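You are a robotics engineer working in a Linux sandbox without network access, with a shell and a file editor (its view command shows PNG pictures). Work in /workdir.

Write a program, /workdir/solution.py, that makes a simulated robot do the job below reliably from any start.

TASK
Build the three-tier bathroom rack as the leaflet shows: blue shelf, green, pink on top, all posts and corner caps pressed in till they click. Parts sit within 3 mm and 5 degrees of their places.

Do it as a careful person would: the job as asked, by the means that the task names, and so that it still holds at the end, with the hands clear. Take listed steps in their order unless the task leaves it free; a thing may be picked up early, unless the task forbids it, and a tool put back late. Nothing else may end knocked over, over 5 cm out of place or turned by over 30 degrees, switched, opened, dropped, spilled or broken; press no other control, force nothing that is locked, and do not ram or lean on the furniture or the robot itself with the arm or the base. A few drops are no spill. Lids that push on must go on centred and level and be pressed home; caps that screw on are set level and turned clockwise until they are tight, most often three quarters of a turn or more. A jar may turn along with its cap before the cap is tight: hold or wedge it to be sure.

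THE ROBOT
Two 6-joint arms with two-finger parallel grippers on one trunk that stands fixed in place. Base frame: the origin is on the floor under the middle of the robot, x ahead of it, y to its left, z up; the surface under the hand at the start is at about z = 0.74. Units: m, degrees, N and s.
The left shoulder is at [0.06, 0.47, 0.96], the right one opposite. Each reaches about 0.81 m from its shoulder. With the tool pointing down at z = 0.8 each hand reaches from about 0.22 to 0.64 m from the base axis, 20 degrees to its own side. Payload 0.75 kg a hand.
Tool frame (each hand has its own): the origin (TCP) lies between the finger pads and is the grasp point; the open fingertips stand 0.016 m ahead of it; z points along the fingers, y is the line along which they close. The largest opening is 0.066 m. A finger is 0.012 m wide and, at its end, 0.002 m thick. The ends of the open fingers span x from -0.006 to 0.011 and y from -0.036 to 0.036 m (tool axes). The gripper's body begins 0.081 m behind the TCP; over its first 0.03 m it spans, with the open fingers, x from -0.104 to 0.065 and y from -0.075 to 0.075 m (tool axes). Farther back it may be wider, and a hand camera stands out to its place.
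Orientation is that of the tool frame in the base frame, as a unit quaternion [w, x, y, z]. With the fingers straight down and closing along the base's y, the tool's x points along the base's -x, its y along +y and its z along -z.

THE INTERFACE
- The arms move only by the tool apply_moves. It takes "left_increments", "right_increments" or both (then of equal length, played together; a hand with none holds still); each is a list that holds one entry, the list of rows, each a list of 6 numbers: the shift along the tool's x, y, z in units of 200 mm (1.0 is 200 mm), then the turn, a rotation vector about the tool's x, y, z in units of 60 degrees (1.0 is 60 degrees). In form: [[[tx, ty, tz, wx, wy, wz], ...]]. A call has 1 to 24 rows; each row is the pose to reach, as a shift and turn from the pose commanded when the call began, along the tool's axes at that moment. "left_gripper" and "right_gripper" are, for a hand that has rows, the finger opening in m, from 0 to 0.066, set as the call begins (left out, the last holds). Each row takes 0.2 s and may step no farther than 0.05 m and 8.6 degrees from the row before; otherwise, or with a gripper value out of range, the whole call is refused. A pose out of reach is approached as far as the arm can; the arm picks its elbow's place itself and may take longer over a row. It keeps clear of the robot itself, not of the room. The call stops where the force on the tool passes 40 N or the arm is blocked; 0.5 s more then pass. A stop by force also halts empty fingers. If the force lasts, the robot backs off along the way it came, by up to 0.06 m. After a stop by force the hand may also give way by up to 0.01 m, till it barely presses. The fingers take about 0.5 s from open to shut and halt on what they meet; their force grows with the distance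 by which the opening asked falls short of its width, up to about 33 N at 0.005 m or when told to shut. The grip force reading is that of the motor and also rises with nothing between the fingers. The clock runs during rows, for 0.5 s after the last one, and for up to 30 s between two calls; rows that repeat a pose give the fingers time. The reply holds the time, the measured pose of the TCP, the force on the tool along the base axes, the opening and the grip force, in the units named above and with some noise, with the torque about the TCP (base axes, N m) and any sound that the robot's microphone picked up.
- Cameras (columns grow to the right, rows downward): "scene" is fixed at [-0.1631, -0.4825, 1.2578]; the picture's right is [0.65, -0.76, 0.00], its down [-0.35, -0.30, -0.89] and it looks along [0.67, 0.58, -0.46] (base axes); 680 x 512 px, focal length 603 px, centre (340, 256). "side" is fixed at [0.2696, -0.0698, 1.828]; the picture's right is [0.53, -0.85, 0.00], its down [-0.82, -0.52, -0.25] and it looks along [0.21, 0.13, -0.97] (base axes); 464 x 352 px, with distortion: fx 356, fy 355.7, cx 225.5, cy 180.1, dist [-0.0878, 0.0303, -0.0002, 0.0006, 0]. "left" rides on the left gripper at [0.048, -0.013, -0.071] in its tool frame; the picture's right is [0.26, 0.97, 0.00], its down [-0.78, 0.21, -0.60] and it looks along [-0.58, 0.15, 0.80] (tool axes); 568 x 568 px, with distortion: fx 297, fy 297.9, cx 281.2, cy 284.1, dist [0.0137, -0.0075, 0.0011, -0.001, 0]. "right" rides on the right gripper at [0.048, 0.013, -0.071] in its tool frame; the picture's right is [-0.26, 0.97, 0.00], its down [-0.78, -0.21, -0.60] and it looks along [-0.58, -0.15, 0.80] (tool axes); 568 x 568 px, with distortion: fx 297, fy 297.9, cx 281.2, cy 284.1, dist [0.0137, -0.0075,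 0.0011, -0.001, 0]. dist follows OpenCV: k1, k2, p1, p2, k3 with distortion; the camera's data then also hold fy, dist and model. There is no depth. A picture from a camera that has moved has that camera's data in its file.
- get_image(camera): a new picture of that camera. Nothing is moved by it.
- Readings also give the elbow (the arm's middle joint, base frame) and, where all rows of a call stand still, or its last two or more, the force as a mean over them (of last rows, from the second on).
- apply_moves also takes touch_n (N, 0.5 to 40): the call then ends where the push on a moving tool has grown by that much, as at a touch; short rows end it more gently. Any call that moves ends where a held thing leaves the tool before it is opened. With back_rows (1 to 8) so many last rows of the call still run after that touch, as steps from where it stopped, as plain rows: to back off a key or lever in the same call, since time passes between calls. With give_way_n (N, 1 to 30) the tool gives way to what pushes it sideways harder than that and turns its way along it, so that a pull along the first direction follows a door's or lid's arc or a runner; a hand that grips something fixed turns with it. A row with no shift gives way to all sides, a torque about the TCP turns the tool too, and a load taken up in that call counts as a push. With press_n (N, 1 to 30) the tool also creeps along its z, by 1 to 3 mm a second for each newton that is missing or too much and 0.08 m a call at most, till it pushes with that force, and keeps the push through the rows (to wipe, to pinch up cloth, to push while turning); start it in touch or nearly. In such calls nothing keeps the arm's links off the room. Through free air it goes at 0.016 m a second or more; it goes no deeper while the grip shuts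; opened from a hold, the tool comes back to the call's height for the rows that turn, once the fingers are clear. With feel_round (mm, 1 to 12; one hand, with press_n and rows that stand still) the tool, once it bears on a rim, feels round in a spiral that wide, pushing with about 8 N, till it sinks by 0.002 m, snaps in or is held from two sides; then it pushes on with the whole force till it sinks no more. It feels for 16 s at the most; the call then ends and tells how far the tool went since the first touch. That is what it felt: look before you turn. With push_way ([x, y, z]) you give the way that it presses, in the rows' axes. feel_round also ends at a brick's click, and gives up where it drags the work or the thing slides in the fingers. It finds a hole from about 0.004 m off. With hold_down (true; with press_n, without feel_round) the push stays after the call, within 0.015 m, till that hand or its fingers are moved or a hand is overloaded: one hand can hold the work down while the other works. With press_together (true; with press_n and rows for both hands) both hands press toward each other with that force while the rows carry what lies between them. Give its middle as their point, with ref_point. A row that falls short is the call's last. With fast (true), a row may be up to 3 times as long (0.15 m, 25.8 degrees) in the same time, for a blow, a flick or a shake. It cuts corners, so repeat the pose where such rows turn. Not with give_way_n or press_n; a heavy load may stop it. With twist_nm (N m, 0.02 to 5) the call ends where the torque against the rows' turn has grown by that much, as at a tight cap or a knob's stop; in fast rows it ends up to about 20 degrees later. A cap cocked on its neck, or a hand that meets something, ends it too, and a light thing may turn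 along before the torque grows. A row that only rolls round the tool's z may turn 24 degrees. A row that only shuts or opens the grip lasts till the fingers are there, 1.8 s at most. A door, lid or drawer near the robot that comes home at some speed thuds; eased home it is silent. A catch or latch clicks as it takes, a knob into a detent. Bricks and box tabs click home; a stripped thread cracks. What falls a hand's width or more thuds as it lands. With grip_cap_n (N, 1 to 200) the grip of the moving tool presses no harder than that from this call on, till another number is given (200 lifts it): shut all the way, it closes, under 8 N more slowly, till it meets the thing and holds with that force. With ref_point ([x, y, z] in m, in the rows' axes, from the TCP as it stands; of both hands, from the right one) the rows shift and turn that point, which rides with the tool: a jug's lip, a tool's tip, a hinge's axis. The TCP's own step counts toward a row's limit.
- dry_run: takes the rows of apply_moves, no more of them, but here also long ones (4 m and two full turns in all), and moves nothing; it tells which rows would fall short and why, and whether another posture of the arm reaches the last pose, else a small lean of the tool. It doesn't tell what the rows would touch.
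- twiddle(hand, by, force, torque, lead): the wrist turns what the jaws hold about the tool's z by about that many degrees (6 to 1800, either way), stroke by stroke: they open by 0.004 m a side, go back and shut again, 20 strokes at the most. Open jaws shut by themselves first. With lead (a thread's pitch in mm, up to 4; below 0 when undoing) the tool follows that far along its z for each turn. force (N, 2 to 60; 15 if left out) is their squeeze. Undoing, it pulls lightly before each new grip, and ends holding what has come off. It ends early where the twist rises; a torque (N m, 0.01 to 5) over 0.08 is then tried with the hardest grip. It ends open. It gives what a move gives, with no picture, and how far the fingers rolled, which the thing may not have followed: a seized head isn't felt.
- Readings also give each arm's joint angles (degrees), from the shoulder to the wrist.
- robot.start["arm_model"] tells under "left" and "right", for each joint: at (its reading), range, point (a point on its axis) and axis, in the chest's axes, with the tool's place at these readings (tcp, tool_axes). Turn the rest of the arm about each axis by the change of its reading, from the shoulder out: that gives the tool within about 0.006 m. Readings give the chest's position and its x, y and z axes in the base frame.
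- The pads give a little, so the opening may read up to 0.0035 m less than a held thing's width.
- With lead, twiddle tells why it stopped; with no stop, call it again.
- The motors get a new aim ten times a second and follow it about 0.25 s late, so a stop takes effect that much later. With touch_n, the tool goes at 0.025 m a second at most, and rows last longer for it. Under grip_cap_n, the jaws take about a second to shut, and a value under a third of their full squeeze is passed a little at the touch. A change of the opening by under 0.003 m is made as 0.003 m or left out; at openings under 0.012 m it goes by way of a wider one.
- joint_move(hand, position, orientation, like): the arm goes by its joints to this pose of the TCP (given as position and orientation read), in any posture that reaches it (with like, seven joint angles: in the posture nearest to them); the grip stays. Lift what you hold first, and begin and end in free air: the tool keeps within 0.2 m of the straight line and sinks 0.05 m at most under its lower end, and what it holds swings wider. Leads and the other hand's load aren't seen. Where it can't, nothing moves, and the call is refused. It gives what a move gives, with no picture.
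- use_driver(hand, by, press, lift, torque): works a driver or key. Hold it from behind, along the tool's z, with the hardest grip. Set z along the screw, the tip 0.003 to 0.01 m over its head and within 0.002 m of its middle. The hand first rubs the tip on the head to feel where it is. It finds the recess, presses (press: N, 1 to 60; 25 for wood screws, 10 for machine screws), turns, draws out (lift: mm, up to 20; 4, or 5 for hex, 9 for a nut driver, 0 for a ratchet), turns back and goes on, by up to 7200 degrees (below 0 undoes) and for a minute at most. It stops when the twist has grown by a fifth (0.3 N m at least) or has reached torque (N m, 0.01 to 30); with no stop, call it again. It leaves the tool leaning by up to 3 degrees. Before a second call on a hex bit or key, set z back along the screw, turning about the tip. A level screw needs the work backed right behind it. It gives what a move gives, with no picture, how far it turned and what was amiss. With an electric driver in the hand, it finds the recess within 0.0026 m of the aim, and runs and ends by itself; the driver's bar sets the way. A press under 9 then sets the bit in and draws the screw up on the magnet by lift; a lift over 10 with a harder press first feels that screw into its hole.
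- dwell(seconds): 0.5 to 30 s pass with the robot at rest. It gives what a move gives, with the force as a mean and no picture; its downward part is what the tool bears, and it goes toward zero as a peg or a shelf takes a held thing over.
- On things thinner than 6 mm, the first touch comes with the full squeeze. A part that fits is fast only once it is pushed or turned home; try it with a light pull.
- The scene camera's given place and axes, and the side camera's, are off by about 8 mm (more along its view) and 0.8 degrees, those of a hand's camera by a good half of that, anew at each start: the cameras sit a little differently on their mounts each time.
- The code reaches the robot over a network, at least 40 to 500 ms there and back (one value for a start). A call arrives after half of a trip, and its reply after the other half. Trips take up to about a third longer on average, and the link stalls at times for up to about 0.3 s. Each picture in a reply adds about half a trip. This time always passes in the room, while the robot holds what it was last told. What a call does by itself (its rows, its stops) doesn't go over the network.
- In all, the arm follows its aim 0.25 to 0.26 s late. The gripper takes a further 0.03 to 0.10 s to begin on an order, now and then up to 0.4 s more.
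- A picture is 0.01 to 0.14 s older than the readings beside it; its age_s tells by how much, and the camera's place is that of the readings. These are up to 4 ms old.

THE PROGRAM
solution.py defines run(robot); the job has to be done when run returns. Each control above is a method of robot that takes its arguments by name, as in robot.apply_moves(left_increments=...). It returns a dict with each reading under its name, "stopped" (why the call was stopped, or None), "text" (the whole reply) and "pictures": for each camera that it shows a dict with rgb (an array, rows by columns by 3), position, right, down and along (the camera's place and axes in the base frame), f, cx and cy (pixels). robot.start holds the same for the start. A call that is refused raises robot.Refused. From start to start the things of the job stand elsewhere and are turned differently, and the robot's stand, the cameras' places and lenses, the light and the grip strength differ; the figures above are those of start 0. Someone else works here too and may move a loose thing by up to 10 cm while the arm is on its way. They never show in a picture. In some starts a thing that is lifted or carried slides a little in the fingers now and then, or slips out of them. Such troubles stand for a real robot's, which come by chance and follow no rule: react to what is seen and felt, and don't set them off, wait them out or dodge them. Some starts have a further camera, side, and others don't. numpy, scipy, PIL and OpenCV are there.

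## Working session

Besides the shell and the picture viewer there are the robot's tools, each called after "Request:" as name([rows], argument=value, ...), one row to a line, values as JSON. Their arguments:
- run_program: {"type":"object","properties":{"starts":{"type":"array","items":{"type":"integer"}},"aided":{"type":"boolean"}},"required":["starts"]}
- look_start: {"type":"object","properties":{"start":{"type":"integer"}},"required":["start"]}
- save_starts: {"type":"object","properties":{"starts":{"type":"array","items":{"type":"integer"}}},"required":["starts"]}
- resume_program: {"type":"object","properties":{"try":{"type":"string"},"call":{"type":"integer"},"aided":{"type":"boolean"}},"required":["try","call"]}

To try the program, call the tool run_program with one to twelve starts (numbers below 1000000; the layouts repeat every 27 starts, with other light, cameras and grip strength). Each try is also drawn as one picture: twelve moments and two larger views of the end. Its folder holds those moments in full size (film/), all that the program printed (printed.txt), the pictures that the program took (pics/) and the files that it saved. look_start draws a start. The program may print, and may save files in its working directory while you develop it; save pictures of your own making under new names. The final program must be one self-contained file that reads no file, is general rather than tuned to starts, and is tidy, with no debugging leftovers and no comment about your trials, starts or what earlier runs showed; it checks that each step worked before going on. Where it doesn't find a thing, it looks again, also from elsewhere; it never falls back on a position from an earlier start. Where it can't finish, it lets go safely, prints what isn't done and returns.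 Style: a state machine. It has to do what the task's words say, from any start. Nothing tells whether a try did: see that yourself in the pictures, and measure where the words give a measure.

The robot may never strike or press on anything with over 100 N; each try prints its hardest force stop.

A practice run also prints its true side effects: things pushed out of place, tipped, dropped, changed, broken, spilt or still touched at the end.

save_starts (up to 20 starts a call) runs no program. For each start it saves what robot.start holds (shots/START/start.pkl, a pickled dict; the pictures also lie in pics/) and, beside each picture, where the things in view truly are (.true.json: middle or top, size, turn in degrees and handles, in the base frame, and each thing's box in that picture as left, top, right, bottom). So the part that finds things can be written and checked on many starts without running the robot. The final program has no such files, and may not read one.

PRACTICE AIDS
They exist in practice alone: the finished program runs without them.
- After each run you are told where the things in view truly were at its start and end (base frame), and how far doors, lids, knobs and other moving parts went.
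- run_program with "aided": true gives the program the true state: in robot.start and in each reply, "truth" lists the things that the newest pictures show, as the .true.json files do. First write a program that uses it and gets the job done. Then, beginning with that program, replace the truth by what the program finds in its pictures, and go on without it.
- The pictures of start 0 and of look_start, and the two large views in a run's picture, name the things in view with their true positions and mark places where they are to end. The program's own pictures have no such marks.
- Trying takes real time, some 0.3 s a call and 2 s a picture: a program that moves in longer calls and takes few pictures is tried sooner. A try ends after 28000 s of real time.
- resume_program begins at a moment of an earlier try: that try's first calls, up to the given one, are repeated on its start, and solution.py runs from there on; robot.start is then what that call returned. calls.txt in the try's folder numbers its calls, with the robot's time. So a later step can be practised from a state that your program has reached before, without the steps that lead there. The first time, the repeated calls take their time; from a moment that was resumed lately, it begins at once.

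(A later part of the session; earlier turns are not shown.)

```bash
cd /workdir/runs/032_start30; n=$(grep -n 'not all caps' log.txt | head -1 | cut -d: -f1); sed -n "$((n-75)),\$p" log.txt | cut -c1-230 | grep -v 'slid?'
```

```text
== decide #629 t 1214 tiers 3 seated 9 clicked 9 loose 2
== pass_pin #629 t 1214 tiers 3 seated 9 clicked 9 loose 2
  handover [  29.65   20.29  111.56   82.67   56.43 -137.12] [ 0.37 -0.1   0.92] [ -64.2    32.33   75.04    5.79   32.24 -160.85]
  [70 #633] take l cap share 0.94 hits 83 moved(tool) [ 2.54 -1.24 -1.65] [ 0.95  1.84 -0.03] in tool [12.7  -4.58 63.9 ]
  shut on cap 20.0 of 22.0 [-1.51 -0.49  0.79]
== pass_pin #640 t 1235 tiers 3 seated 9 clicked 9 loose 2
== seat_pin #640 t 1235 tiers 3 seated 9 clicked 9 loose 2
  [71 #642] gauge l cap share 0.69 hits 55 moved(tool) [ 1.54 -0.4  -2.38] [ 0.2   1.75 -0.02] in tool [ 5.3  -0.4  15.27]
  [72 #642] tier l pink share 0.72 hits 143 moved(tool) [-0.36  0.09 -0.62] [0.03 0.47 0.11] in tool [ 85.33 -76.36  60.62]
  above [-0.4  -0.42 17.99] [ 0.25  0.14 -0.11] [ 1.3 -0.4 -3.6]
  feel_in 0.008 [ 0.45 -0.76  7.33] [ 0.4 -0.4  3.5]
  feel_in 0 [ 1.1  -0.67  2.99] [ 5.1 -4.4  4.8]
    press 6.0 F [ 2.4 -2.8  5.6] sunk 0.3 tip [-0.12  0.04 -0.32] 0
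    press 12.0 F [ 3.3 -2.7 11.2] sunk 0.8 tip [-0.39  0.22 -0.8 ] 0
    press 18.0 F [ 5.7 -4.8 19.2] sunk 1.0 tip [-0.54  0.36 -0.95] 0
    press 21.0 F [ 5.3 -3.4 17.7] sunk 0.9 tip [-0.83  0.43 -0.93] 0
   # 651 l t 1252.2 rows 3 p [ 288.8  290.9 1000.2] F [0.7, -2.1, 18.3] w 0.0201 33.2  ['heard: snap']
    press 24.3 F [ 0.7 -2.1 18.3] sunk 1.1 tip [-1.59  0.02 -1.12] 1
   # 652 l t 1253.4 rows 3 p [ 289.6  290.8 1001. ] F [-0.1, 1.0, 5.1] w 0.02 32.7  ['heard: pop']
== decide #654 t 1257 tiers 3 seated 10 clicked 10 loose 2
== fetch_pin #654 t 1257 tiers 3 seated 10 clicked 10 loose 2
  [73 #656] pick r cap share 0.96 hits 119 moved(tool) [-0.07  0.7  -1.07] [-0.03  0.79  0.27] in tool [10.49  3.03 59.72]
  shut on cap 10.6 of 12.0 [-0.28 -0.01  0.67]
== decide #661 t 1270 tiers 3 seated 10 clicked 10 loose 1
== pass_pin #661 t 1270 tiers 3 seated 10 clicked 10 loose 1
  handover [39.73 46.82 56.66 73.58 56.45 68.99] [0.45 0.08 0.97] [ -46.37   12.69   92.62    1.19   37.58 -140.  ]
  [74 #666] take l cap share 0.91 hits 75 moved(tool) [-0.45 -1.36  1.33] [-0.62  1.54  0.01] in tool [ 5.09 -4.94 69.95]
  shut on cap 20.1 of 22.0 [-1.11 -0.58  0.01]
== pass_pin #674 t 1294 tiers 3 seated 10 clicked 10 loose 1
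== seat_pin #674 t 1294 tiers 3 seated 10 clicked 10 loose 1
  [75 #678] gauge l cap share 0.86 hits 67 moved(tool) [ 1.64 -0.35 -1.93] [-0.12  2.43 -0.01] in tool [ 5.15 -0.35 16.36]
  [76 #678] tier l pink share 0.73 hits 202 moved(tool) [ 0.19  0.5  -1.02] [ 0.31 -0.5  -0.29] in tool [84.65 73.33 56.96]
  above [ 0.54 -0.47 18.31] [-0.11  0.05  0.08] [ 3.2 -5.1 -1.9]
  feel_in 0.008 [-0.62  0.16  7.96] [ 1.7 -0.5  4.7]
  feel_in 0 [-1.08  0.41  1.61] [ 0.6 -0.4  4.5]
    press 6.0 F [ 2.4 -1.1 13.1] sunk 1.2 tip [ 0.16 -0.29 -1.22] 0
    press 12.0 F [ 2.5 -3.  17.5] sunk 1.5 tip [ 0.02 -0.1  -1.53] 0
   # 689 l t 1319.2 rows 3 p [ 308.9  163.7 1000.6] F [3.7, -6.1, 24.3] w 0.0201 32.9  ['heard: snap']
    press 15.5 F [ 3.7 -6.1 24.3] sunk 2.2 tip [ 0.04 -0.13 -2.18] 1
== decide #692 t 1324 tiers 3 seated 11 clicked 11 loose 1
== fetch_pin #692 t 1324 tiers 3 seated 11 clicked 11 loose 1
  [77 #694] pick r cap share 0.93 hits 111 moved(tool) [ 0.38 -0.46 -1.27] [ 0.04  1.2  -0.32] in tool [10.86 -1.8  65.85]
  [78 #698] pick r cap share 0.98 hits 89 moved(tool) [0.62 0.46 1.02] [-0.01  0.29 -0.1 ] in tool [-7.28  0.56 64.58]
  shut on cap 10.6 of 12.0 [1.83 1.   0.89]
== decide #703 t 1349 tiers 3 seated 11 clicked 11 loose 0
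== pass_pin #703 t 1349 tiers 3 seated 11 clicked 11 loose 0
  handover [  32.21   47.73   71.89   90.79   66.47 -119.2 ] [0.46 0.01 0.92] [ -47.19   36.88   59.85   -7.91   63.27 -131.97]
  [79 #708] take l cap share 0.92 hits 79 moved(tool) [ 0.63 -0.94 -1.53] [ 2.06  6.75 -0.14] in tool [-0.8  -0.66 74.85]
  shut on cap 20.2 of 22.0 [-0.12  0.33 -0.9 ]
== pass_pin #714 t 1376 tiers 3 seated 11 clicked 11 loose 0
== seat_pin #714 t 1376 tiers 3 seated 11 clicked 11 loose 0
  [80 #717] gauge l cap share 0.87 hits 65 moved(tool) [ 0.08 -0.19  0.14] [-0.02  0.7  -0.02] in tool [ 2.32 -0.19 19.28]
  [81 #717] tier l pink share 0.79 hits 236 moved(tool) [ 1.73 -0.16 -0.58] [0.07 0.21 0.27] in tool [79.17 81.48 57.7 ]
  above [ 0.23  0.23 17.11] [ 0.23  0.17 -0.01] [ 1.9 -0.8 -4.5]
  feel_in 0.008 [-0.39  0.37  7.58] [ 13.7 -10.3   4. ]
  feel_in 0 [0.38 0.55 2.28] [13.7 -8.7  4.2]
    press 6.0 F [ 8.8 -5.7  3.6] sunk 1.6 tip [-0.49  0.08 -1.6 ] 0
    press 12.0 F [14.9 -9.1 12. ] sunk 2.4 tip [-0.46  0.12 -2.43] 0
    press 18.0 F [ 1.9 -0.3  8.1] sunk 2.5 tip [-1.18  0.59 -2.49] 0
   # 725 l t 1392.9 rows 3 p [ 495.1  203.1 1000. ] F [12.4, -7.4, 19.8] w 0.02 33.0  ['heard: snap']
    press 24.0 F [12.4 -7.4 19.8] sunk 4.0 tip [-1.01  0.86 -3.97] 1
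== decide #728 t 1398 tiers 3 seated 12 clicked 12 loose 0
== inspect #728 t 1398 tiers 3 seated 12 clicked 12 loose 0
  shots 734 3
  top shelf [-1.94  1.66  0.65] 0.14662825150382436
    standing 0.78 0.96 3
    standing 0.8 0.96 3
    standing 0.73 0.89 1
    standing 0.0 0.0 0
!! inspect: not all caps are seen on the top shelf
== recover #734 t 1410 tiers 3 seated 12 clicked 12 loose 0
== survey #734 t 1410 tiers 3 seated 12 clicked 12 loose 0
  shots 773 18
    standing 0.56 0.96 4
    standing 0.85 0.94 2
    standing 0.64 0.95 3
    standing 0.7 0.97 4
    stand score 0.88940024
    standing 0.0 0.0 4
    standing 0.0 0.0 4
    standing 0.0 0.0 3
    standing 0.0 0.0 4
    standing 0.06 0.14 4
    standing 0.0 0.0 4
    standing 0.0 0.0 4
    standing 0.03 0.0 4
    standing 0.01 0.0 4
    standing 0.0 0.0 4
    standing 0.01 0.0 4
    standing 0.0 0.0 4
== choose_site #773 t 1488 tiers 3 seated 12 clicked 12 loose 0
== decide #773 t 1488 tiers 3 seated 12 clicked 12 loose 0
== inspect #773 t 1488 tiers 3 seated 12 clicked 12 loose 0
  shots 781 3
  top shelf [ 0.11 -0.28  0.58] 0.27774551140917225
    standing 0.72 0.94 2
    standing 0.8 0.94 2
    standing 0.51 0.89 1
    standing 0.66 0.94 2
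!! The rack is built.
!! end: setbacks 1 detours 2 cpu 111 MB 403
```

```bash
cd /workdir/runs; grep -c "heard" */log.txt | tail -22 | tr '\n' ' '; echo; cat */moves.txt | grep -o "heard: [^']*" | sort | uniq -c; grep -H "pop" */moves.txt | cut -c1-200
```

```text
026_start0/log.txt:8 026_start5/log.txt:11 027_start24/log.txt:12 027_start6/log.txt:12 028_start15/log.txt:12 028_start18/log.txt:12 028_start21/log.txt:12 028_start4/log.txt:12 029_start28/log.txt:12 029_start29/log.txt:0 029_start30/log.txt:0 029_start34/log.txt:0 029_start35/log.txt:12 029_start36/log.txt:0 029_start37/log.txt:12 029_start44/log.txt:0 032_start103/log.txt:12 032_start110/log.txt:12 032_start125/log.txt:12 032_start30/log.txt:13 
      1 heard: pop
    175 heard: snap
032_start30/moves.txt:   # 652 l t 1253.4 rows 3 p [ 289.6  290.8 1001. ] F [-0.1, 1.0, 5.1] w 0.02 32.7  ['heard: pop']
```

```bash
cd /workdir/runs/032_start110; n=$(grep -n 'cap has slid' log.txt | head -1 | cut -d: -f1); sed -n "$((n-12)),\$p" log.txt | cut -c1-230 | grep -v 'standing 0.0\|lying.*0\.[0-4][0-9]* [0-9]$' | head -190
```

```text
   # 536 l t 1076.2 rows 3 p [ 278.8   71.5 1016.1] F [3.5, -9.1, 15.6] w 0.0 20.5  ['heard: snap']
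    press 18.0 F [ 3.5 -9.1 15.6] sunk 0.9 tip [-1.02  0.7  -0.9 ] 1
  pressed home True 0.9383416411878898
== decide #538 t 1079 tiers 3 seated 10 clicked 10 loose 2
== fetch_pin #538 t 1079 tiers 3 seated 10 clicked 10 loose 2
  [64 #540] pick r cap share 0.97 hits 102 moved(tool) [-0.69  0.41 -1.17] [-0.05 -0.35 -0.43] in tool [-4.27  0.98 64.59]
  shut on cap 10.7 of 12.0 [-0.79  0.82  0.76]
== decide #545 t 1091 tiers 3 seated 10 clicked 10 loose 1
== pass_pin #545 t 1091 tiers 3 seated 10 clicked 10 loose 1
  handover [ 28.16  57.58  35.36  51.17  84.76 -63.99] [ 0.51 -0.05  0.92] [ -36.86   50.46   49.45  -49.18   58.48 -127.08]
  slid? 1.8 0.93 [ -0.49  -2.6   -1.62 -11.4   -2.38   4.01]
  [65 #550] take l cap share 0.93 hits 82 moved(tool) [-7.13 -0.22 -0.76] [-0.24 14.91  0.07] in tool [-2.66  2.65 72.91]
!! pass_pin: the cap has slid in the right hand
== recover #550 t 1109 tiers 3 seated 10 clicked 10 loose 1
== survey #551 t 1111 tiers 3 seated 10 clicked 10 loose 1
  shots 595 18
    standing 0.91 0.89 1
    standing 0.67 0.94 2
    stand score 0.8806038
    lying cap [ 0.63 -0.23  0.75] 0.67 0.9 3
== choose_site #595 t 1226 tiers 3 seated 10 clicked 10 loose 1
== decide #595 t 1226 tiers 3 seated 10 clicked 10 loose 1
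== pass_pin #595 t 1226 tiers 3 seated 10 clicked 10 loose 1
  handover [  20.47   34.98   92.26   71.63   99.33 -114.65] [ 0.36 -0.16  0.95] [ -64.11   44.54   44.71   -1.9    57.82 -138.94]
  slid? 0.98 1.0 [ 0.11 -0.18 -0.36 -0.77 -0.42  0.07]
  [66 #600] take l cap share 1.00 hits 94 moved(tool) [-0.07  0.06  1.86] [ 1.93  1.2  -0.03] in tool [10.74 -2.79 63.52]
  shut on cap 20.2 of 22.0 [-0.61 -0.41  1.17]
== pass_pin #607 t 1258 tiers 3 seated 10 clicked 10 loose 1
== seat_pin #607 t 1258 tiers 3 seated 10 clicked 10 loose 1
  slid? 1.01 0.89 [-0.33 -0.1   1.29 -0.9  -3.85  0.03]
  [67 #610] gauge l cap share 0.87 hits 65 moved(tool) [-0.2  -0.28 -1.36] [ 0.24 -2.44 -0.01] in tool [ 3.93 -0.28 16.29]
  [68 #610] tier l pink share 0.75 hits 182 moved(tool) [-0.06 -0.1  -0.43] [ 0.24 -0.1   0.01] in tool [85.79 75.64 56.73]
  above [-0.18 -0.33 16.7 ] [0.13 0.27 0.09] [-4.3  3.2 -5. ]
  feel_in 0.008 [0.51 0.44 4.57] [ 12.5 -15.4   5.6]
  feel_in 0 [0.28 0.63 1.93] [ 11.  -14.7   6.4]
    press 6.0 F [ 0.5 -0.7  1.7] sunk -0.1 tip [-0.08  0.58  0.08] 0
    press 12.0 F [ 5.1 -6.1  9.4] sunk 0.2 tip [ 0.1   0.54 -0.16] 0
    press 18.0 F [ 3.2 -3.2 14.8] sunk 0.3 tip [ 0.13  0.51 -0.33] 0
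    press 24.0 F [ 8.  -9.6 22.5] sunk 0.6 tip [ 0.09  0.44 -0.59] 0
== decide #623 t 1283 tiers 3 seated 11 clicked 10 loose 1
== press_pin #623 t 1283 tiers 3 seated 11 clicked 10 loose 1
  [69 #626] tier l pink share 0.70 hits 110 moved(tool) [ 0.1   0.05 -0.51] [-0.22 -0.11 -0.21] in tool [-89.5   60.28  77.5 ]
    press 6.0 F [-7.3  9.2 -5.2] sunk -1.0 tip [-0.55  1.2   0.96] 0
    press 12.0 F [ 3.2 -2.7  6.9] sunk 0.0 tip [-0.47  0.9  -0.01] 0
    press 18.0 F [-4.6  5.1  6.5] sunk 0.1 tip [-0.51  0.93 -0.13] 0
    press 24.0 F [ 6.2 -7.4 20.7] sunk 0.5 tip [-1.05  1.04 -0.49] 0
    press 30.0 F [ 1.1 -0.1 19.3] sunk 0.6 tip [-1.24  0.97 -0.58] 0
   # 637 l t 1303.9 rows 3 p [ 395.5   78.2 1015.8] F [-2.6, 2.4, -1.9] w 0.0 0.1  ['heard: snap', 'stops so far: 1, the hardest at 40 N', 'stopped in row 3 (left hand): the force on the tool passed its limit at 40 N (the readings
!! press_pin: the left arm was stopped: stopped in row 3 (left hand): the force on the tool passed its limit at 40 N (the readings are from after the stop); the commanded pose is now the measured one
== recover #637 t 1304 tiers 3 seated 11 clicked 10 loose 1
   # 638 l t 1305.4 rows 3 p [ 395.4   78.1 1015.9] F [-2.0, 2.4, -1.9] w 0.012 0.1 {'left_gripper': 0.012} ['stops so far: 1, the hardest at 40 N']
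   # 639 l t 1307.6 rows 7 p [ 395.3   78.  1057.8] F [-11.1, 12.5, -7.7] w 0.012 0.0  ['stops so far: 1, the hardest at 40 N']
== survey #639 t 1308 tiers 3 seated 11 clicked 10 loose 1
   # 640 l t 1309.9 rows 8 p [ 319.3  155.6 1184.2] F [7.5, -7.9, 6.7] w 0.0658 0.1 {'left_gripper': 0.066} ['stops so far: 1, the hardest at 40 N']
   # 642 l t 1314.5 rows 18 p [ 324.7  183.1 1185.9] F [8.5, -8.9, 9.6] w 0.0658 0.0 {'left_gripper': 0.066} ['stops so far: 1, the hardest at 40 N']
   # 643 l t 1318.6 rows 17 p [ 328.2  207.2 1186.6] F [7.4, -8.2, 7.5] w 0.0658 0.1  ['stops so far: 1, the hardest at 40 N']
   # 645 l t 1324.2 rows 23 p [ 410.6  389.3 1105.2] F [9.4, -3.5, 5.5] w 0.0658 0.1 {'left_gripper': 0.066} ['stops so far: 1, the hardest at 40 N']
   # 646 l t 1329.3 rows 22 p [ 365.5  554.1 1021.9] F [7.7, 0.5, 2.3] w 0.0658 0.1  ['stops so far: 1, the hardest at 40 N']
   # 648 l t 1332.1 rows 9 p [466.5 553.4 968.9] F [0.9, -0.3, 4.1] w 0.0658 0.1 {'left_gripper': 0.066} ['stops so far: 1, the hardest at 40 N']
   # 650 l t 1334.7 rows 8 p [323.5 455.9 985.6] F [7.7, 1.4, 1.2] w 0.0658 0.1 {'left_gripper': 0.066} ['stops so far: 1, the hardest at 40 N']
   # 652 l t 1338.9 rows 16 p [590.1 375.7 993.5] F [-14.1, 3.1, -4.6] w 0.0658 0.1 {'left_gripper': 0.066} ['stops so far: 1, the hardest at 40 N']
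   # 654 l t 1344.4 rows 22 p [ 470.5  259.9 1018.3] F [11.8, -6.6, 1.9] w 0.0658 0.0 {'left_gripper': 0.066} ['stops so far: 1, the hardest at 40 N']
   # 655 l t 1349.3 rows 21 p [ 345.   210.3 1036.5] F [7.3, -7.7, 1.2] w 0.0658 0.0  ['stops so far: 1, the hardest at 40 N']
   # 657 l t 1353.3 rows 15 p [555.9 210.1 948.2] F [-2.4, 1.1, 1.9] w 0.0658 0.0 {'left_gripper': 0.066} ['stops so far: 1, the hardest at 40 N']
   # 659 l t 1356.2 rows 9 p [474.5 150.3 996.6] F [2.2, -1.3, -2.7] w 0.0658 0.1 {'left_gripper': 0.066} ['stops so far: 1, the hardest at 40 N']
   # 661 l t 1358.5 rows 6 p [566.2 136.  984.3] F [-13.8, 8.3, -3.4] w 0.0658 0.1 {'left_gripper': 0.066} ['stops so far: 1, the hardest at 40 N']
   # 663 l t 1363.4 rows 17 p [ 358.6   58.  1029.8] F [5.6, -7.7, -0.7] w 0.0658 0.2 {'left_gripper': 0.066} ['stops so far: 1, the hardest at 40 N']
   # 665 l t 1367.6 rows 16 p [ 327.   413.8 1110.7] F [7.2, -1.0, 4.0] w 0.0658 0.0  ['stops so far: 1, the hardest at 40 N']
   # 666 r t 1372.8 rows 22 p [350.4 -83.8 985.8] F [2.9, 2.7, -2.3] w 0.0658 0.1 {'right_gripper': 0.066} ['stops so far: 1, the hardest at 40 N']
   # 668 r t 1377.2 rows 17 p [401.2 -69.8 977.2] F [-8.4, -9.6, -2.6] w 0.0658 0.0 {'right_gripper': 0.066} ['stops so far: 1, the hardest at 40 N']
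   # 669 r t 1381.2 rows 17 p [456.  -58.1 971.4] F [-8.4, -8.7, -2.1] w 0.0658 0.0  ['stops so far: 1, the hardest at 40 N']
   # 670 r t 1385.3 rows 17 p [501.9 -50.2 969.1] F [-9.1, -10.1, -1.9] w 0.0658 0.1  ['stops so far: 1, the hardest at 40 N']
   # 672 r t 1387.5 rows 6 p [420.9 -90.7 921.4] F [7.8, 8.9, 0.3] w 0.0658 0.0 {'right_gripper': 0.066} ['stops so far: 1, the hardest at 40 N']
   # 674 r t 1392.4 rows 19 p [ 476.7 -162.   941.3] F [9.5, 7.9, 1.1] w 0.0658 0.1 {'right_gripper': 0.066} ['stops so far: 1, the hardest at 40 N']
   # 675 r t 1396.7 rows 18 p [ 511.6 -235.5  957.7] F [4.6, 4.8, -2.4] w 0.0658 0.2  ['stops so far: 1, the hardest at 40 N']
   # 677 r t 1401.1 rows 17 p [ 315.5 -189.2  911.7] F [5.9, 7.2, -2.7] w 0.0658 0.1 {'right_gripper': 0.066} ['stops so far: 1, the hardest at 40 N']
   # 679 r t 1404.5 rows 12 p [ 563.3 -350.7  914.4] F [-7.3, -0.8, -0.2] w 0.0658 0.0 {'right_gripper': 0.066} ['stops so far: 1, the hardest at 40 N']
   # 681 r t 1407.8 rows 12 p [ 335.9 -370.8  998.5] F [7.5, 1.3, 1.5] w 0.0658 0.0 {'right_gripper': 0.066} ['stops so far: 1, the hardest at 40 N']
  shots 682 18
    standing 0.61 0.89 1
    standing 0.55 0.89 1
    standing 0.79 0.97 4
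    stand score 0.88290954
    lying cap [ 0.63 -0.23  0.75] 0.79 0.96 3
== choose_site #682 t 1408 tiers 3 seated 11 clicked 10 loose 1
== decide #682 t 1408 tiers 3 seated 11 clicked 10 loose 1
== press_pin #682 t 1408 tiers 3 seated 11 clicked 10 loose 1
   # 683 l t 1416.1 rows 16 p [ 393.5   74.2 1044.8] F [-10.1, 12.4, -6.8] w 0.0 19.1 {'left_gripper': 0.0} ['stops so far: 1, the hardest at 40 N']
  [70 #684] tier l pink share 0.81 hits 196 moved(tool) [0.36 0.15 0.35] [ 0.08 -0.18  0.03] in tool [  24.39 -107.77   67.28]
   # 685 l t 1417.7 rows 3 p [ 389.9   71.2 1018.9] F [12.2, -12.9, 5.8] w 0.0 19.3  ['stops so far: 1, the hardest at 40 N']
   # 686 l t 1418.8 rows 2 p [ 390.2   72.3 1020.1] F [3.7, -4.6, -1.8] w 0.0 19.6  ['stops so far: 1, the hardest at 40 N']
   # 687 l t 1419.9 rows 2 p [ 389.7   72.5 1022.7] F [0.6, -1.4, -2.7] w 0.0 19.4  ['stops so far: 1, the hardest at 40 N']
   # 688 l t 1420.9 rows 2 p [ 391.6   72.1 1024.1] F [0.4, -2.1, 1.8] w 0.0 19.6  ['stops so far: 1, the hardest at 40 N']
   # 689 l t 1422.2 rows 2 p [ 390.6   73.4 1021.7] F [-0.6, 2.9, -0.7] w 0.0 19.4  ['stops so far: 1, the hardest at 40 N']
   # 690 l t 1423.3 rows 2 p [ 391.7   71.  1024.3] F [4.7, -6.1, 4.0] w 0.0 18.8  ['stops so far: 1, the hardest at 40 N']
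   # 691 l t 1424.4 rows 2 p [ 389.7   72.5 1024.2] F [-3.9, 7.2, -2.8] w 0.0 19.8  ['stops so far: 1, the hardest at 40 N']
   # 692 l t 1425.5 rows 2 p [ 390.    72.2 1022.2] F [-7.5, 9.4, -3.4] w 0.0 19.7  ['stops so far: 1, the hardest at 40 N']
   # 693 l t 1426.8 rows 3 p [ 390.2   71.3 1015.7] F [11.2, -14.3, 6.0] w 0.0 19.8  ['stops so far: 1, the hardest at 40 N']
   # 694 l t 1428.0 rows 3 p [ 390.2   71.4 1015.7] F [2.2, -2.9, 0.3] w 0.0 19.6  ['stops so far: 1, the hardest at 40 N']
    press 6.0 F [ 2.2 -2.9  0.3] sunk -0.0 tip [-0.01  0.1   0.01] 0
   # 695 l t 1429.3 rows 3 p [ 390.1   71.6 1015.7] F [10.4, -12.7, 15.5] w 0.0 19.1  ['stops so far: 1, the hardest at 40 N']
    press 12.0 F [ 10.4 -12.7  15.5] sunk -0.1 tip [-0.05  0.28  0.05] 0
   # 696 l t 1430.6 rows 3 p [ 390.    71.7 1015.8] F [-1.9, 2.9, 7.3] w 0.0 19.2  ['stops so far: 1, the hardest at 40 N']
    press 18.0 F [-1.9  2.9  7.3] sunk -0.1 tip [-0.14  0.32  0.1 ] 0
   # 697 l t 1431.9 rows 3 p [ 390.1   71.8 1015.8] F [1.1, -1.9, 15.6] w 0.0 20.3  ['stops so far: 1, the hardest at 40 N']
    press 24.0 F [ 1.1 -1.9 15.6] sunk -0.1 tip [-0.03  0.41  0.11] 0
   # 698 l t 1433.2 rows 3 p [ 390.    71.8 1015.8] F [4.8, -6.4, 25.7] w 0.0 20.0  ['stops so far: 1, the hardest at 40 N']
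    press 30.0 F [ 4.8 -6.4 25.7] sunk -0.1 tip [-0.12  0.42  0.14] 0
   # 699 l t 1434.4 rows 3 p [ 390.    71.9 1015.8] F [7.8, -9.3, 32.9] w 0.0 19.6  ['stops so far: 1, the hardest at 40 N']
    press 36.0 F [ 7.8 -9.3 32.9] sunk -0.1 tip [-0.11  0.48  0.14] 0
   # 700 l t 1435.7 rows 3 p [ 389.9   72.  1018.2] F [-0.9, -0.3, 0.1] w 0.0 20.1  ['stops so far: 1, the hardest at 40 N']
  pressed home False 3.995701672674601
   # 701 l t 1437.2 rows 4 p [ 390.2   72.8 1045. ] F [-10.8, 12.9, -7.6] w 0.0 19.4  ['stops so far: 1, the hardest at 40 N']
!! press_pin: a cap does not go home
== recover #701 t 1437 tiers 3 seated 11 clicked 10 loose 1
== survey #701 t 1437 tiers 3 seated 11 clicked 10 loose 1
   # 702 l t 1439.7 rows 9 p [ 326.9  206.5 1166.6] F [6.4, -7.9, 6.6] w 0.0656 0.0 {'left_gripper': 0.066} ['stops so far: 1, the hardest at 40 N']
   # 704 l t 1444.9 rows 21 p [ 322.7  204.4 1100.2] F [7.7, -6.3, 4.8] w 0.0656 0.1 {'left_gripper': 0.066} ['stops so far: 1, the hardest at 40 N']
   # 706 l t 1449.7 rows 19 p [315.2 590.9 963. ] F [7.3, 1.2, 0.2] w 0.0656 0.1 {'left_gripper': 0.066} ['stops so far: 1, the hardest at 40 N']
   # 708 l t 1454.1 rows 17 p [451.3 599.  992.8] F [-7.5, -1.0, -0.2] w 0.0656 0.0 {'left_gripper': 0.066} ['stops so far: 1, the hardest at 40 N']
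   # 710 l t 1456.7 rows 8 p [ 324.8  521.5 1007.7] F [6.5, -0.2, 1.1] w 0.0656 0.1 {'left_gripper': 0.066} ['stops so far: 1, the hardest at 40 N']
   # 712 l t 1460.5 rows 14 p [593.6 447.4 985.7] F [-15.7, 0.9, -4.3] w 0.0656 0.0 {'left_gripper': 0.066} ['stops so far: 1, the hardest at 40 N']
   # 714 l t 1464.3 rows 13 p [ 341.6  278.3 1032.9] F [7.8, -4.8, 3.2] w 0.0656 0.1 {'left_gripper': 0.066} ['stops so far: 1, the hardest at 40 N']
   # 716 l t 1468.3 rows 15 p [570.  274.7 953.3] F [-13.0, 2.9, -0.9] w 0.0656 0.0 {'left_gripper': 0.066} ['stops so far: 1, the hardest at 40 N']
   # 718 l t 1471.1 rows 8 p [ 459.6  154.8 1012.4] F [1.0, -0.7, -3.8] w 0.0656 0.1 {'left_gripper': 0.066} ['stops so far: 1, the hardest at 40 N']
   # 720 l t 1476.4 rows 21 p [ 513.9   99.6 1006.5] F [-3.4, 2.3, -0.3] w 0.0656 0.0 {'left_gripper': 0.066} ['stops so far: 1, the hardest at 40 N']
   # 722 l t 1481.5 rows 16 p [ 312.6   53.8 1032.5] F [0.5, 1.4, 1.3] w 0.0656 0.0 {'left_gripper': 0.066} ['stops so far: 1, the hardest at 40 N']
   # 724 r t 1486.7 rows 21 p [ 330.2 -144.5  999.9] F [-5.2, -6.2, -2.3] w 0.0658 0.1 {'right_gripper': 0.066} ['stops so far: 1, the hardest at 40 N']
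   # 726 r t 1491.7 rows 19 p [ 383.4 -129.9 1109.5] F [-6.5, -6.7, -4.3] w 0.0658 0.0 {'right_gripper': 0.066} ['stops so far: 1, the hardest at 40 N']
   # 727 r t 1496.2 rows 19 p [ 481.5 -129.9 1067.1] F [-11.4, -5.4, -5.4] w 0.0658 0.1  ['stops so far: 1, the hardest at 40 N']
   # 728 r t 1500.7 rows 19 p [ 592.  -116.3  909. ] F [-17.5, -8.1, -1.9] w 0.0658 0.0  ['stops so far: 1, the hardest at 40 N']
   # 730 r t 1503.5 rows 9 p [ 434.1 -143.3 1000. ] F [10.5, 7.4, 2.4] w 0.0658 0.0 {'right_gripper': 0.066} ['stops so far: 1, the hardest at 40 N']
   # 732 r t 1506.1 rows 8 p [ 563.6 -239.7  932.6] F [-11.1, -3.3, -1.0] w 0.0658 0.0 {'right_gripper': 0.066} ['stops so far: 1, the hardest at 40 N']
   # 734 r t 1509.9 rows 14 p [ 266.  -210.1  952.5] F [5.0, 6.9, -0.7] w 0.0658 0.1 {'right_gripper': 0.066} ['stops so far: 1, the hardest at 40 N']
   # 736 r t 1513.9 rows 15 p [ 540.2 -310.6  997.4] F [-13.0, -3.9, -4.1] w 0.0658 0.1 {'right_gripper': 0.066} ['stops so far: 1, the hardest at 40 N']
   # 738 r t 1517.5 rows 13 p [ 336.2 -339.8 1022.9] F [8.0, 2.0, 2.4] w 0.0658 0.1 {'right_gripper': 0.066} ['stops so far: 1, the hardest at 40 N']
  shots 739 18
    standing 0.66 0.94 3
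    standing 0.68 0.96 3
    standing 0.57 0.97 4
    standing 0.1 0.05 3
    stand score 0.88923097
    lying cap [ 0.63 -0.23  0.75] 0.82 0.95 3
== choose_site #739 t 1518 tiers 3 seated 11 clicked 10 loose 1
== decide #739 t 1518 tiers 3 seated 11 clicked 10 loose 1
== press_pin #739 t 1518 tiers 3 seated 11 clicked 10 loose 1
   # 740 l t 1527.9 rows 21 p [ 389.3   71.9 1057.4] F [-11.1, 12.4, -6.9] w 0.0 21.0 {'left_gripper': 0.0} ['stops so far: 1, the hardest at 40 N']
  [71 #741] tier l pink share 0.78 hits 208 moved(tool) [ 0.27  0.27 -0.  ] [ 0.   -0.05  0.1 ] in tool [  29.11 -107.59   77.18]
   # 742 l t 1529.7 rows 4 p [ 390.7   71.  1019.6] F [11.1, -15.3, 5.5] w 0.0 21.1  ['stops so far: 1, the hardest at 40 N']
   # 743 l t 1530.8 rows 2 p [ 390.2   71.3 1023.2] F [6.1, -7.2, -0.1] w 0.0 21.1  ['stops so far: 1, the hardest at 40 N']
   # 744 l t 1532.3 rows 4 p [ 390.2   71.8 1015.9] F [10.7, -13.4, 5.1] w 0.0 21.2  ['stops so far: 1, the hardest at 40 N']
   # 745 l t 1533.5 rows 3 p [ 390.2   72.  1015.9] F [8.9, -11.8, 9.1] w 0.0 21.2  ['stops so far: 1, the hardest at 40 N']
    press 6.0 F [  8.9 -11.8   9.1] sunk 0.0 tip [ 0.03  0.13 -0.03] 0
   # 746 l t 1534.8 rows 3 p [ 389.8   72.5 1015.8] F [-5.3, 5.4, -1.4] w 0.0 21.4  ['stops so far: 1, the hardest at 40 N']
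    press 12.0 F [-5.3  5.4 -1.4] sunk 0.1 tip [-0.39  0.65 -0.15] 0
   # 747 l t 1536.1 rows 3 p [ 389.9   72.6 1015.7] F [9.0, -11.8, 17.9] w 0.0 20.7  ['stops so far: 1, the hardest at 40 N']
    press 18.0 F [  9.  -11.8  17.9] sunk 0.1 tip [-0.18  0.71 -0.13] 0
   # 748 l t 1537.4 rows 3 p [ 389.9   72.6 1015.7] F [0.5, -0.2, 15.7] w 0.0 20.9  ['stops so far: 1, the hardest at 40 N']
    press 24.0 F [ 0.5 -0.2 15.7] sunk 0.1 tip [-0.25  0.68 -0.13] 0
   # 749 l t 1538.7 rows 3 p [ 389.9   72.8 1015.8] F [-5.2, 5.5, 15.3] w 0.0 21.1  ['stops so far: 1, the hardest at 40 N']
    press 30.0 F [-5.2  5.5 15.3] sunk 0.0 tip [-0.32  0.92 -0.02] 0
   # 750 l t 1540.0 rows 3 p [ 390.    72.7 1015.6] F [9.1, -8.3, 33.6] w 0.0 21.7  ['stops so far: 1, the hardest at 40 N']
    press 36.0 F [ 9.1 -8.3 33.6] sunk 0.2 tip [-0.09  0.8  -0.2 ] 0
   # 751 l t 1541.3 rows 3 p [ 389.8   72.7 1015.7] F [8.7, -11.2, 8.9] w 0.0 21.1  ['stops so far: 1, the hardest at 40 N']
  pressed home False 0.94713484437281
   # 752 l t 1542.8 rows 4 p [ 389.8   73.1 1045.1] F [-11.2, 12.5, -6.9] w 0.0 21.2  ['stops so far: 1, the hardest at 40 N']
== decide #752 t 1543 tiers 3 seated 11 clicked 11 loose 1
== fetch_pin #752 t 1543 tiers 3 seated 11 clicked 11 loose 1
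   # 753 r t 1548.1 rows 23 p [ 614.4 -217.2  805. ] F [-13.7, -8.2, 0.8] w 0.0234 0.1 {'right_gripper': 0.023333333333333334} ['stops so far: 1, the hardest at 40 N']
  [72 #754] pick r cap share 0.00 hits 0 moved(tool) [0. 0. 0.] [0. 0. 0.] in tool [-7.3   2.72 57.47]
!! fetch_pin: a cap is not where it was
== recover #754 t 1548 tiers 3 seated 11 clicked 11 loose 1
== survey #754 t 1548 tiers 3 seated 11 clicked 11 loose 1
   # 755 l t 1550.8 rows 8 p [ 348.3  188.7 1149.4] F [7.5, -9.2, 6.6] w 0.0659 0.1 {'left_gripper': 0.066} ['stops so far: 1, the hardest at 40 N']
   # 757 l t 1554.6 rows 14 p [ 327.3  184.9 1147.7] F [9.1, -9.2, 7.8] w 0.0659 0.0 {'left_gripper': 0.066} ['stops so far: 1, the hardest at 40 N']
   # 758 l t 1557.9 rows 13 p [ 309.5  184.9 1143.1] F [7.0, -7.7, 6.1] w 0.0659 0.0  ['stops so far: 1, the hardest at 40 N']
   # 760 l t 1562.9 rows 20 p [323.4 581.1 967.2] F [7.9, 1.5, 1.7] w 0.0659 0.1 {'left_gripper': 0.066} ['stops so far: 1, the hardest at 40 N']
   # 762 l t 1568.9 rows 24 p [ 427.3  579.1 1022.2] F [-8.1, -0.4, -3.6] w 0.0659 0.0 {'left_gripper': 0.066} ['stops so far: 1, the hardest at 40 N']
   # 763 l t 1574.2 rows 23 p [ 583.7  558.5 1017.4] F [-15.0, -1.0, -5.2] w 0.0659 0.2  ['stops so far: 1, the hardest at 40 N']
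   # 765 l t 1579.8 rows 23 p [ 484.8  487.1 1004.3] F [11.7, -0.3, 2.3] w 0.0659 0.0 {'left_gripper': 0.066} ['stops so far: 1, the hardest at 40 N']
   # 766 l t 1584.9 rows 22 p [363.5 452.6 979. ] F [9.2, -1.5, 1.3] w 0.0659 0.1  ['stops so far: 1, the hardest at 40 N']
   # 768 l t 1588.1 rows 11 p [530.6 410.3 997.9] F [-6.2, 1.1, -0.6] w 0.0659 0.0 {'left_gripper': 0.066} ['stops so far: 1, the hardest at 40 N']
   # 770 l t 1591.4 rows 11 p [ 347.4  247.6 1034.2] F [7.0, -6.0, 1.5] w 0.0659 0.1 {'left_gripper': 0.066} ['stops so far: 1, the hardest at 40 N']
   # 772 l t 1595.7 rows 16 p [556.5 215.5 916.7] F [-10.0, 5.9, 0.5] w 0.0659 0.0 {'left_gripper': 0.066} ['stops so far: 1, the hardest at 40 N']
   # 774 l t 1598.2 rows 7 p [482.5 142.  965.5] F [-11.9, 8.8, -3.7] w 0.0659 0.0 {'left_gripper': 0.066} ['stops so far: 1, the hardest at 40 N']
   # 776 l t 1602.5 rows 16 p [517.6 108.4 935.7] F [-11.3, 10.2, -2.6] w 0.0659 0.0 {'left_gripper': 0.066} ['stops so far: 1, the hardest at 40 N']
   # 777 l t 1606.2 rows 15 p [547.7  80.6 914.9] F [-12.1, 9.6, -2.1] w 0.0659 0.1  ['stops so far: 1, the hardest at 40 N']
   # 779 l t 1612.0 rows 20 p [ 295.1   80.8 1034. ] F [6.6, -10.3, 4.1] w 0.0659 0.1 {'left_gripper': 0.066} ['stops so far: 1, the hardest at 40 N']
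   # 781 l t 1615.8 rows 14 p [ 326.3  417.1 1109.2] F [6.9, -1.0, 3.8] w 0.0659 0.0  ['stops so far: 1, the hardest at 40 N']
   # 782 r t 1620.0 rows 17 p [ 477.6 -112.7  888.1] F [8.8, 8.1, -1.8] w 0.0659 0.0 {'right_gripper': 0.066} ['stops so far: 1, the hardest at 40 N']
```

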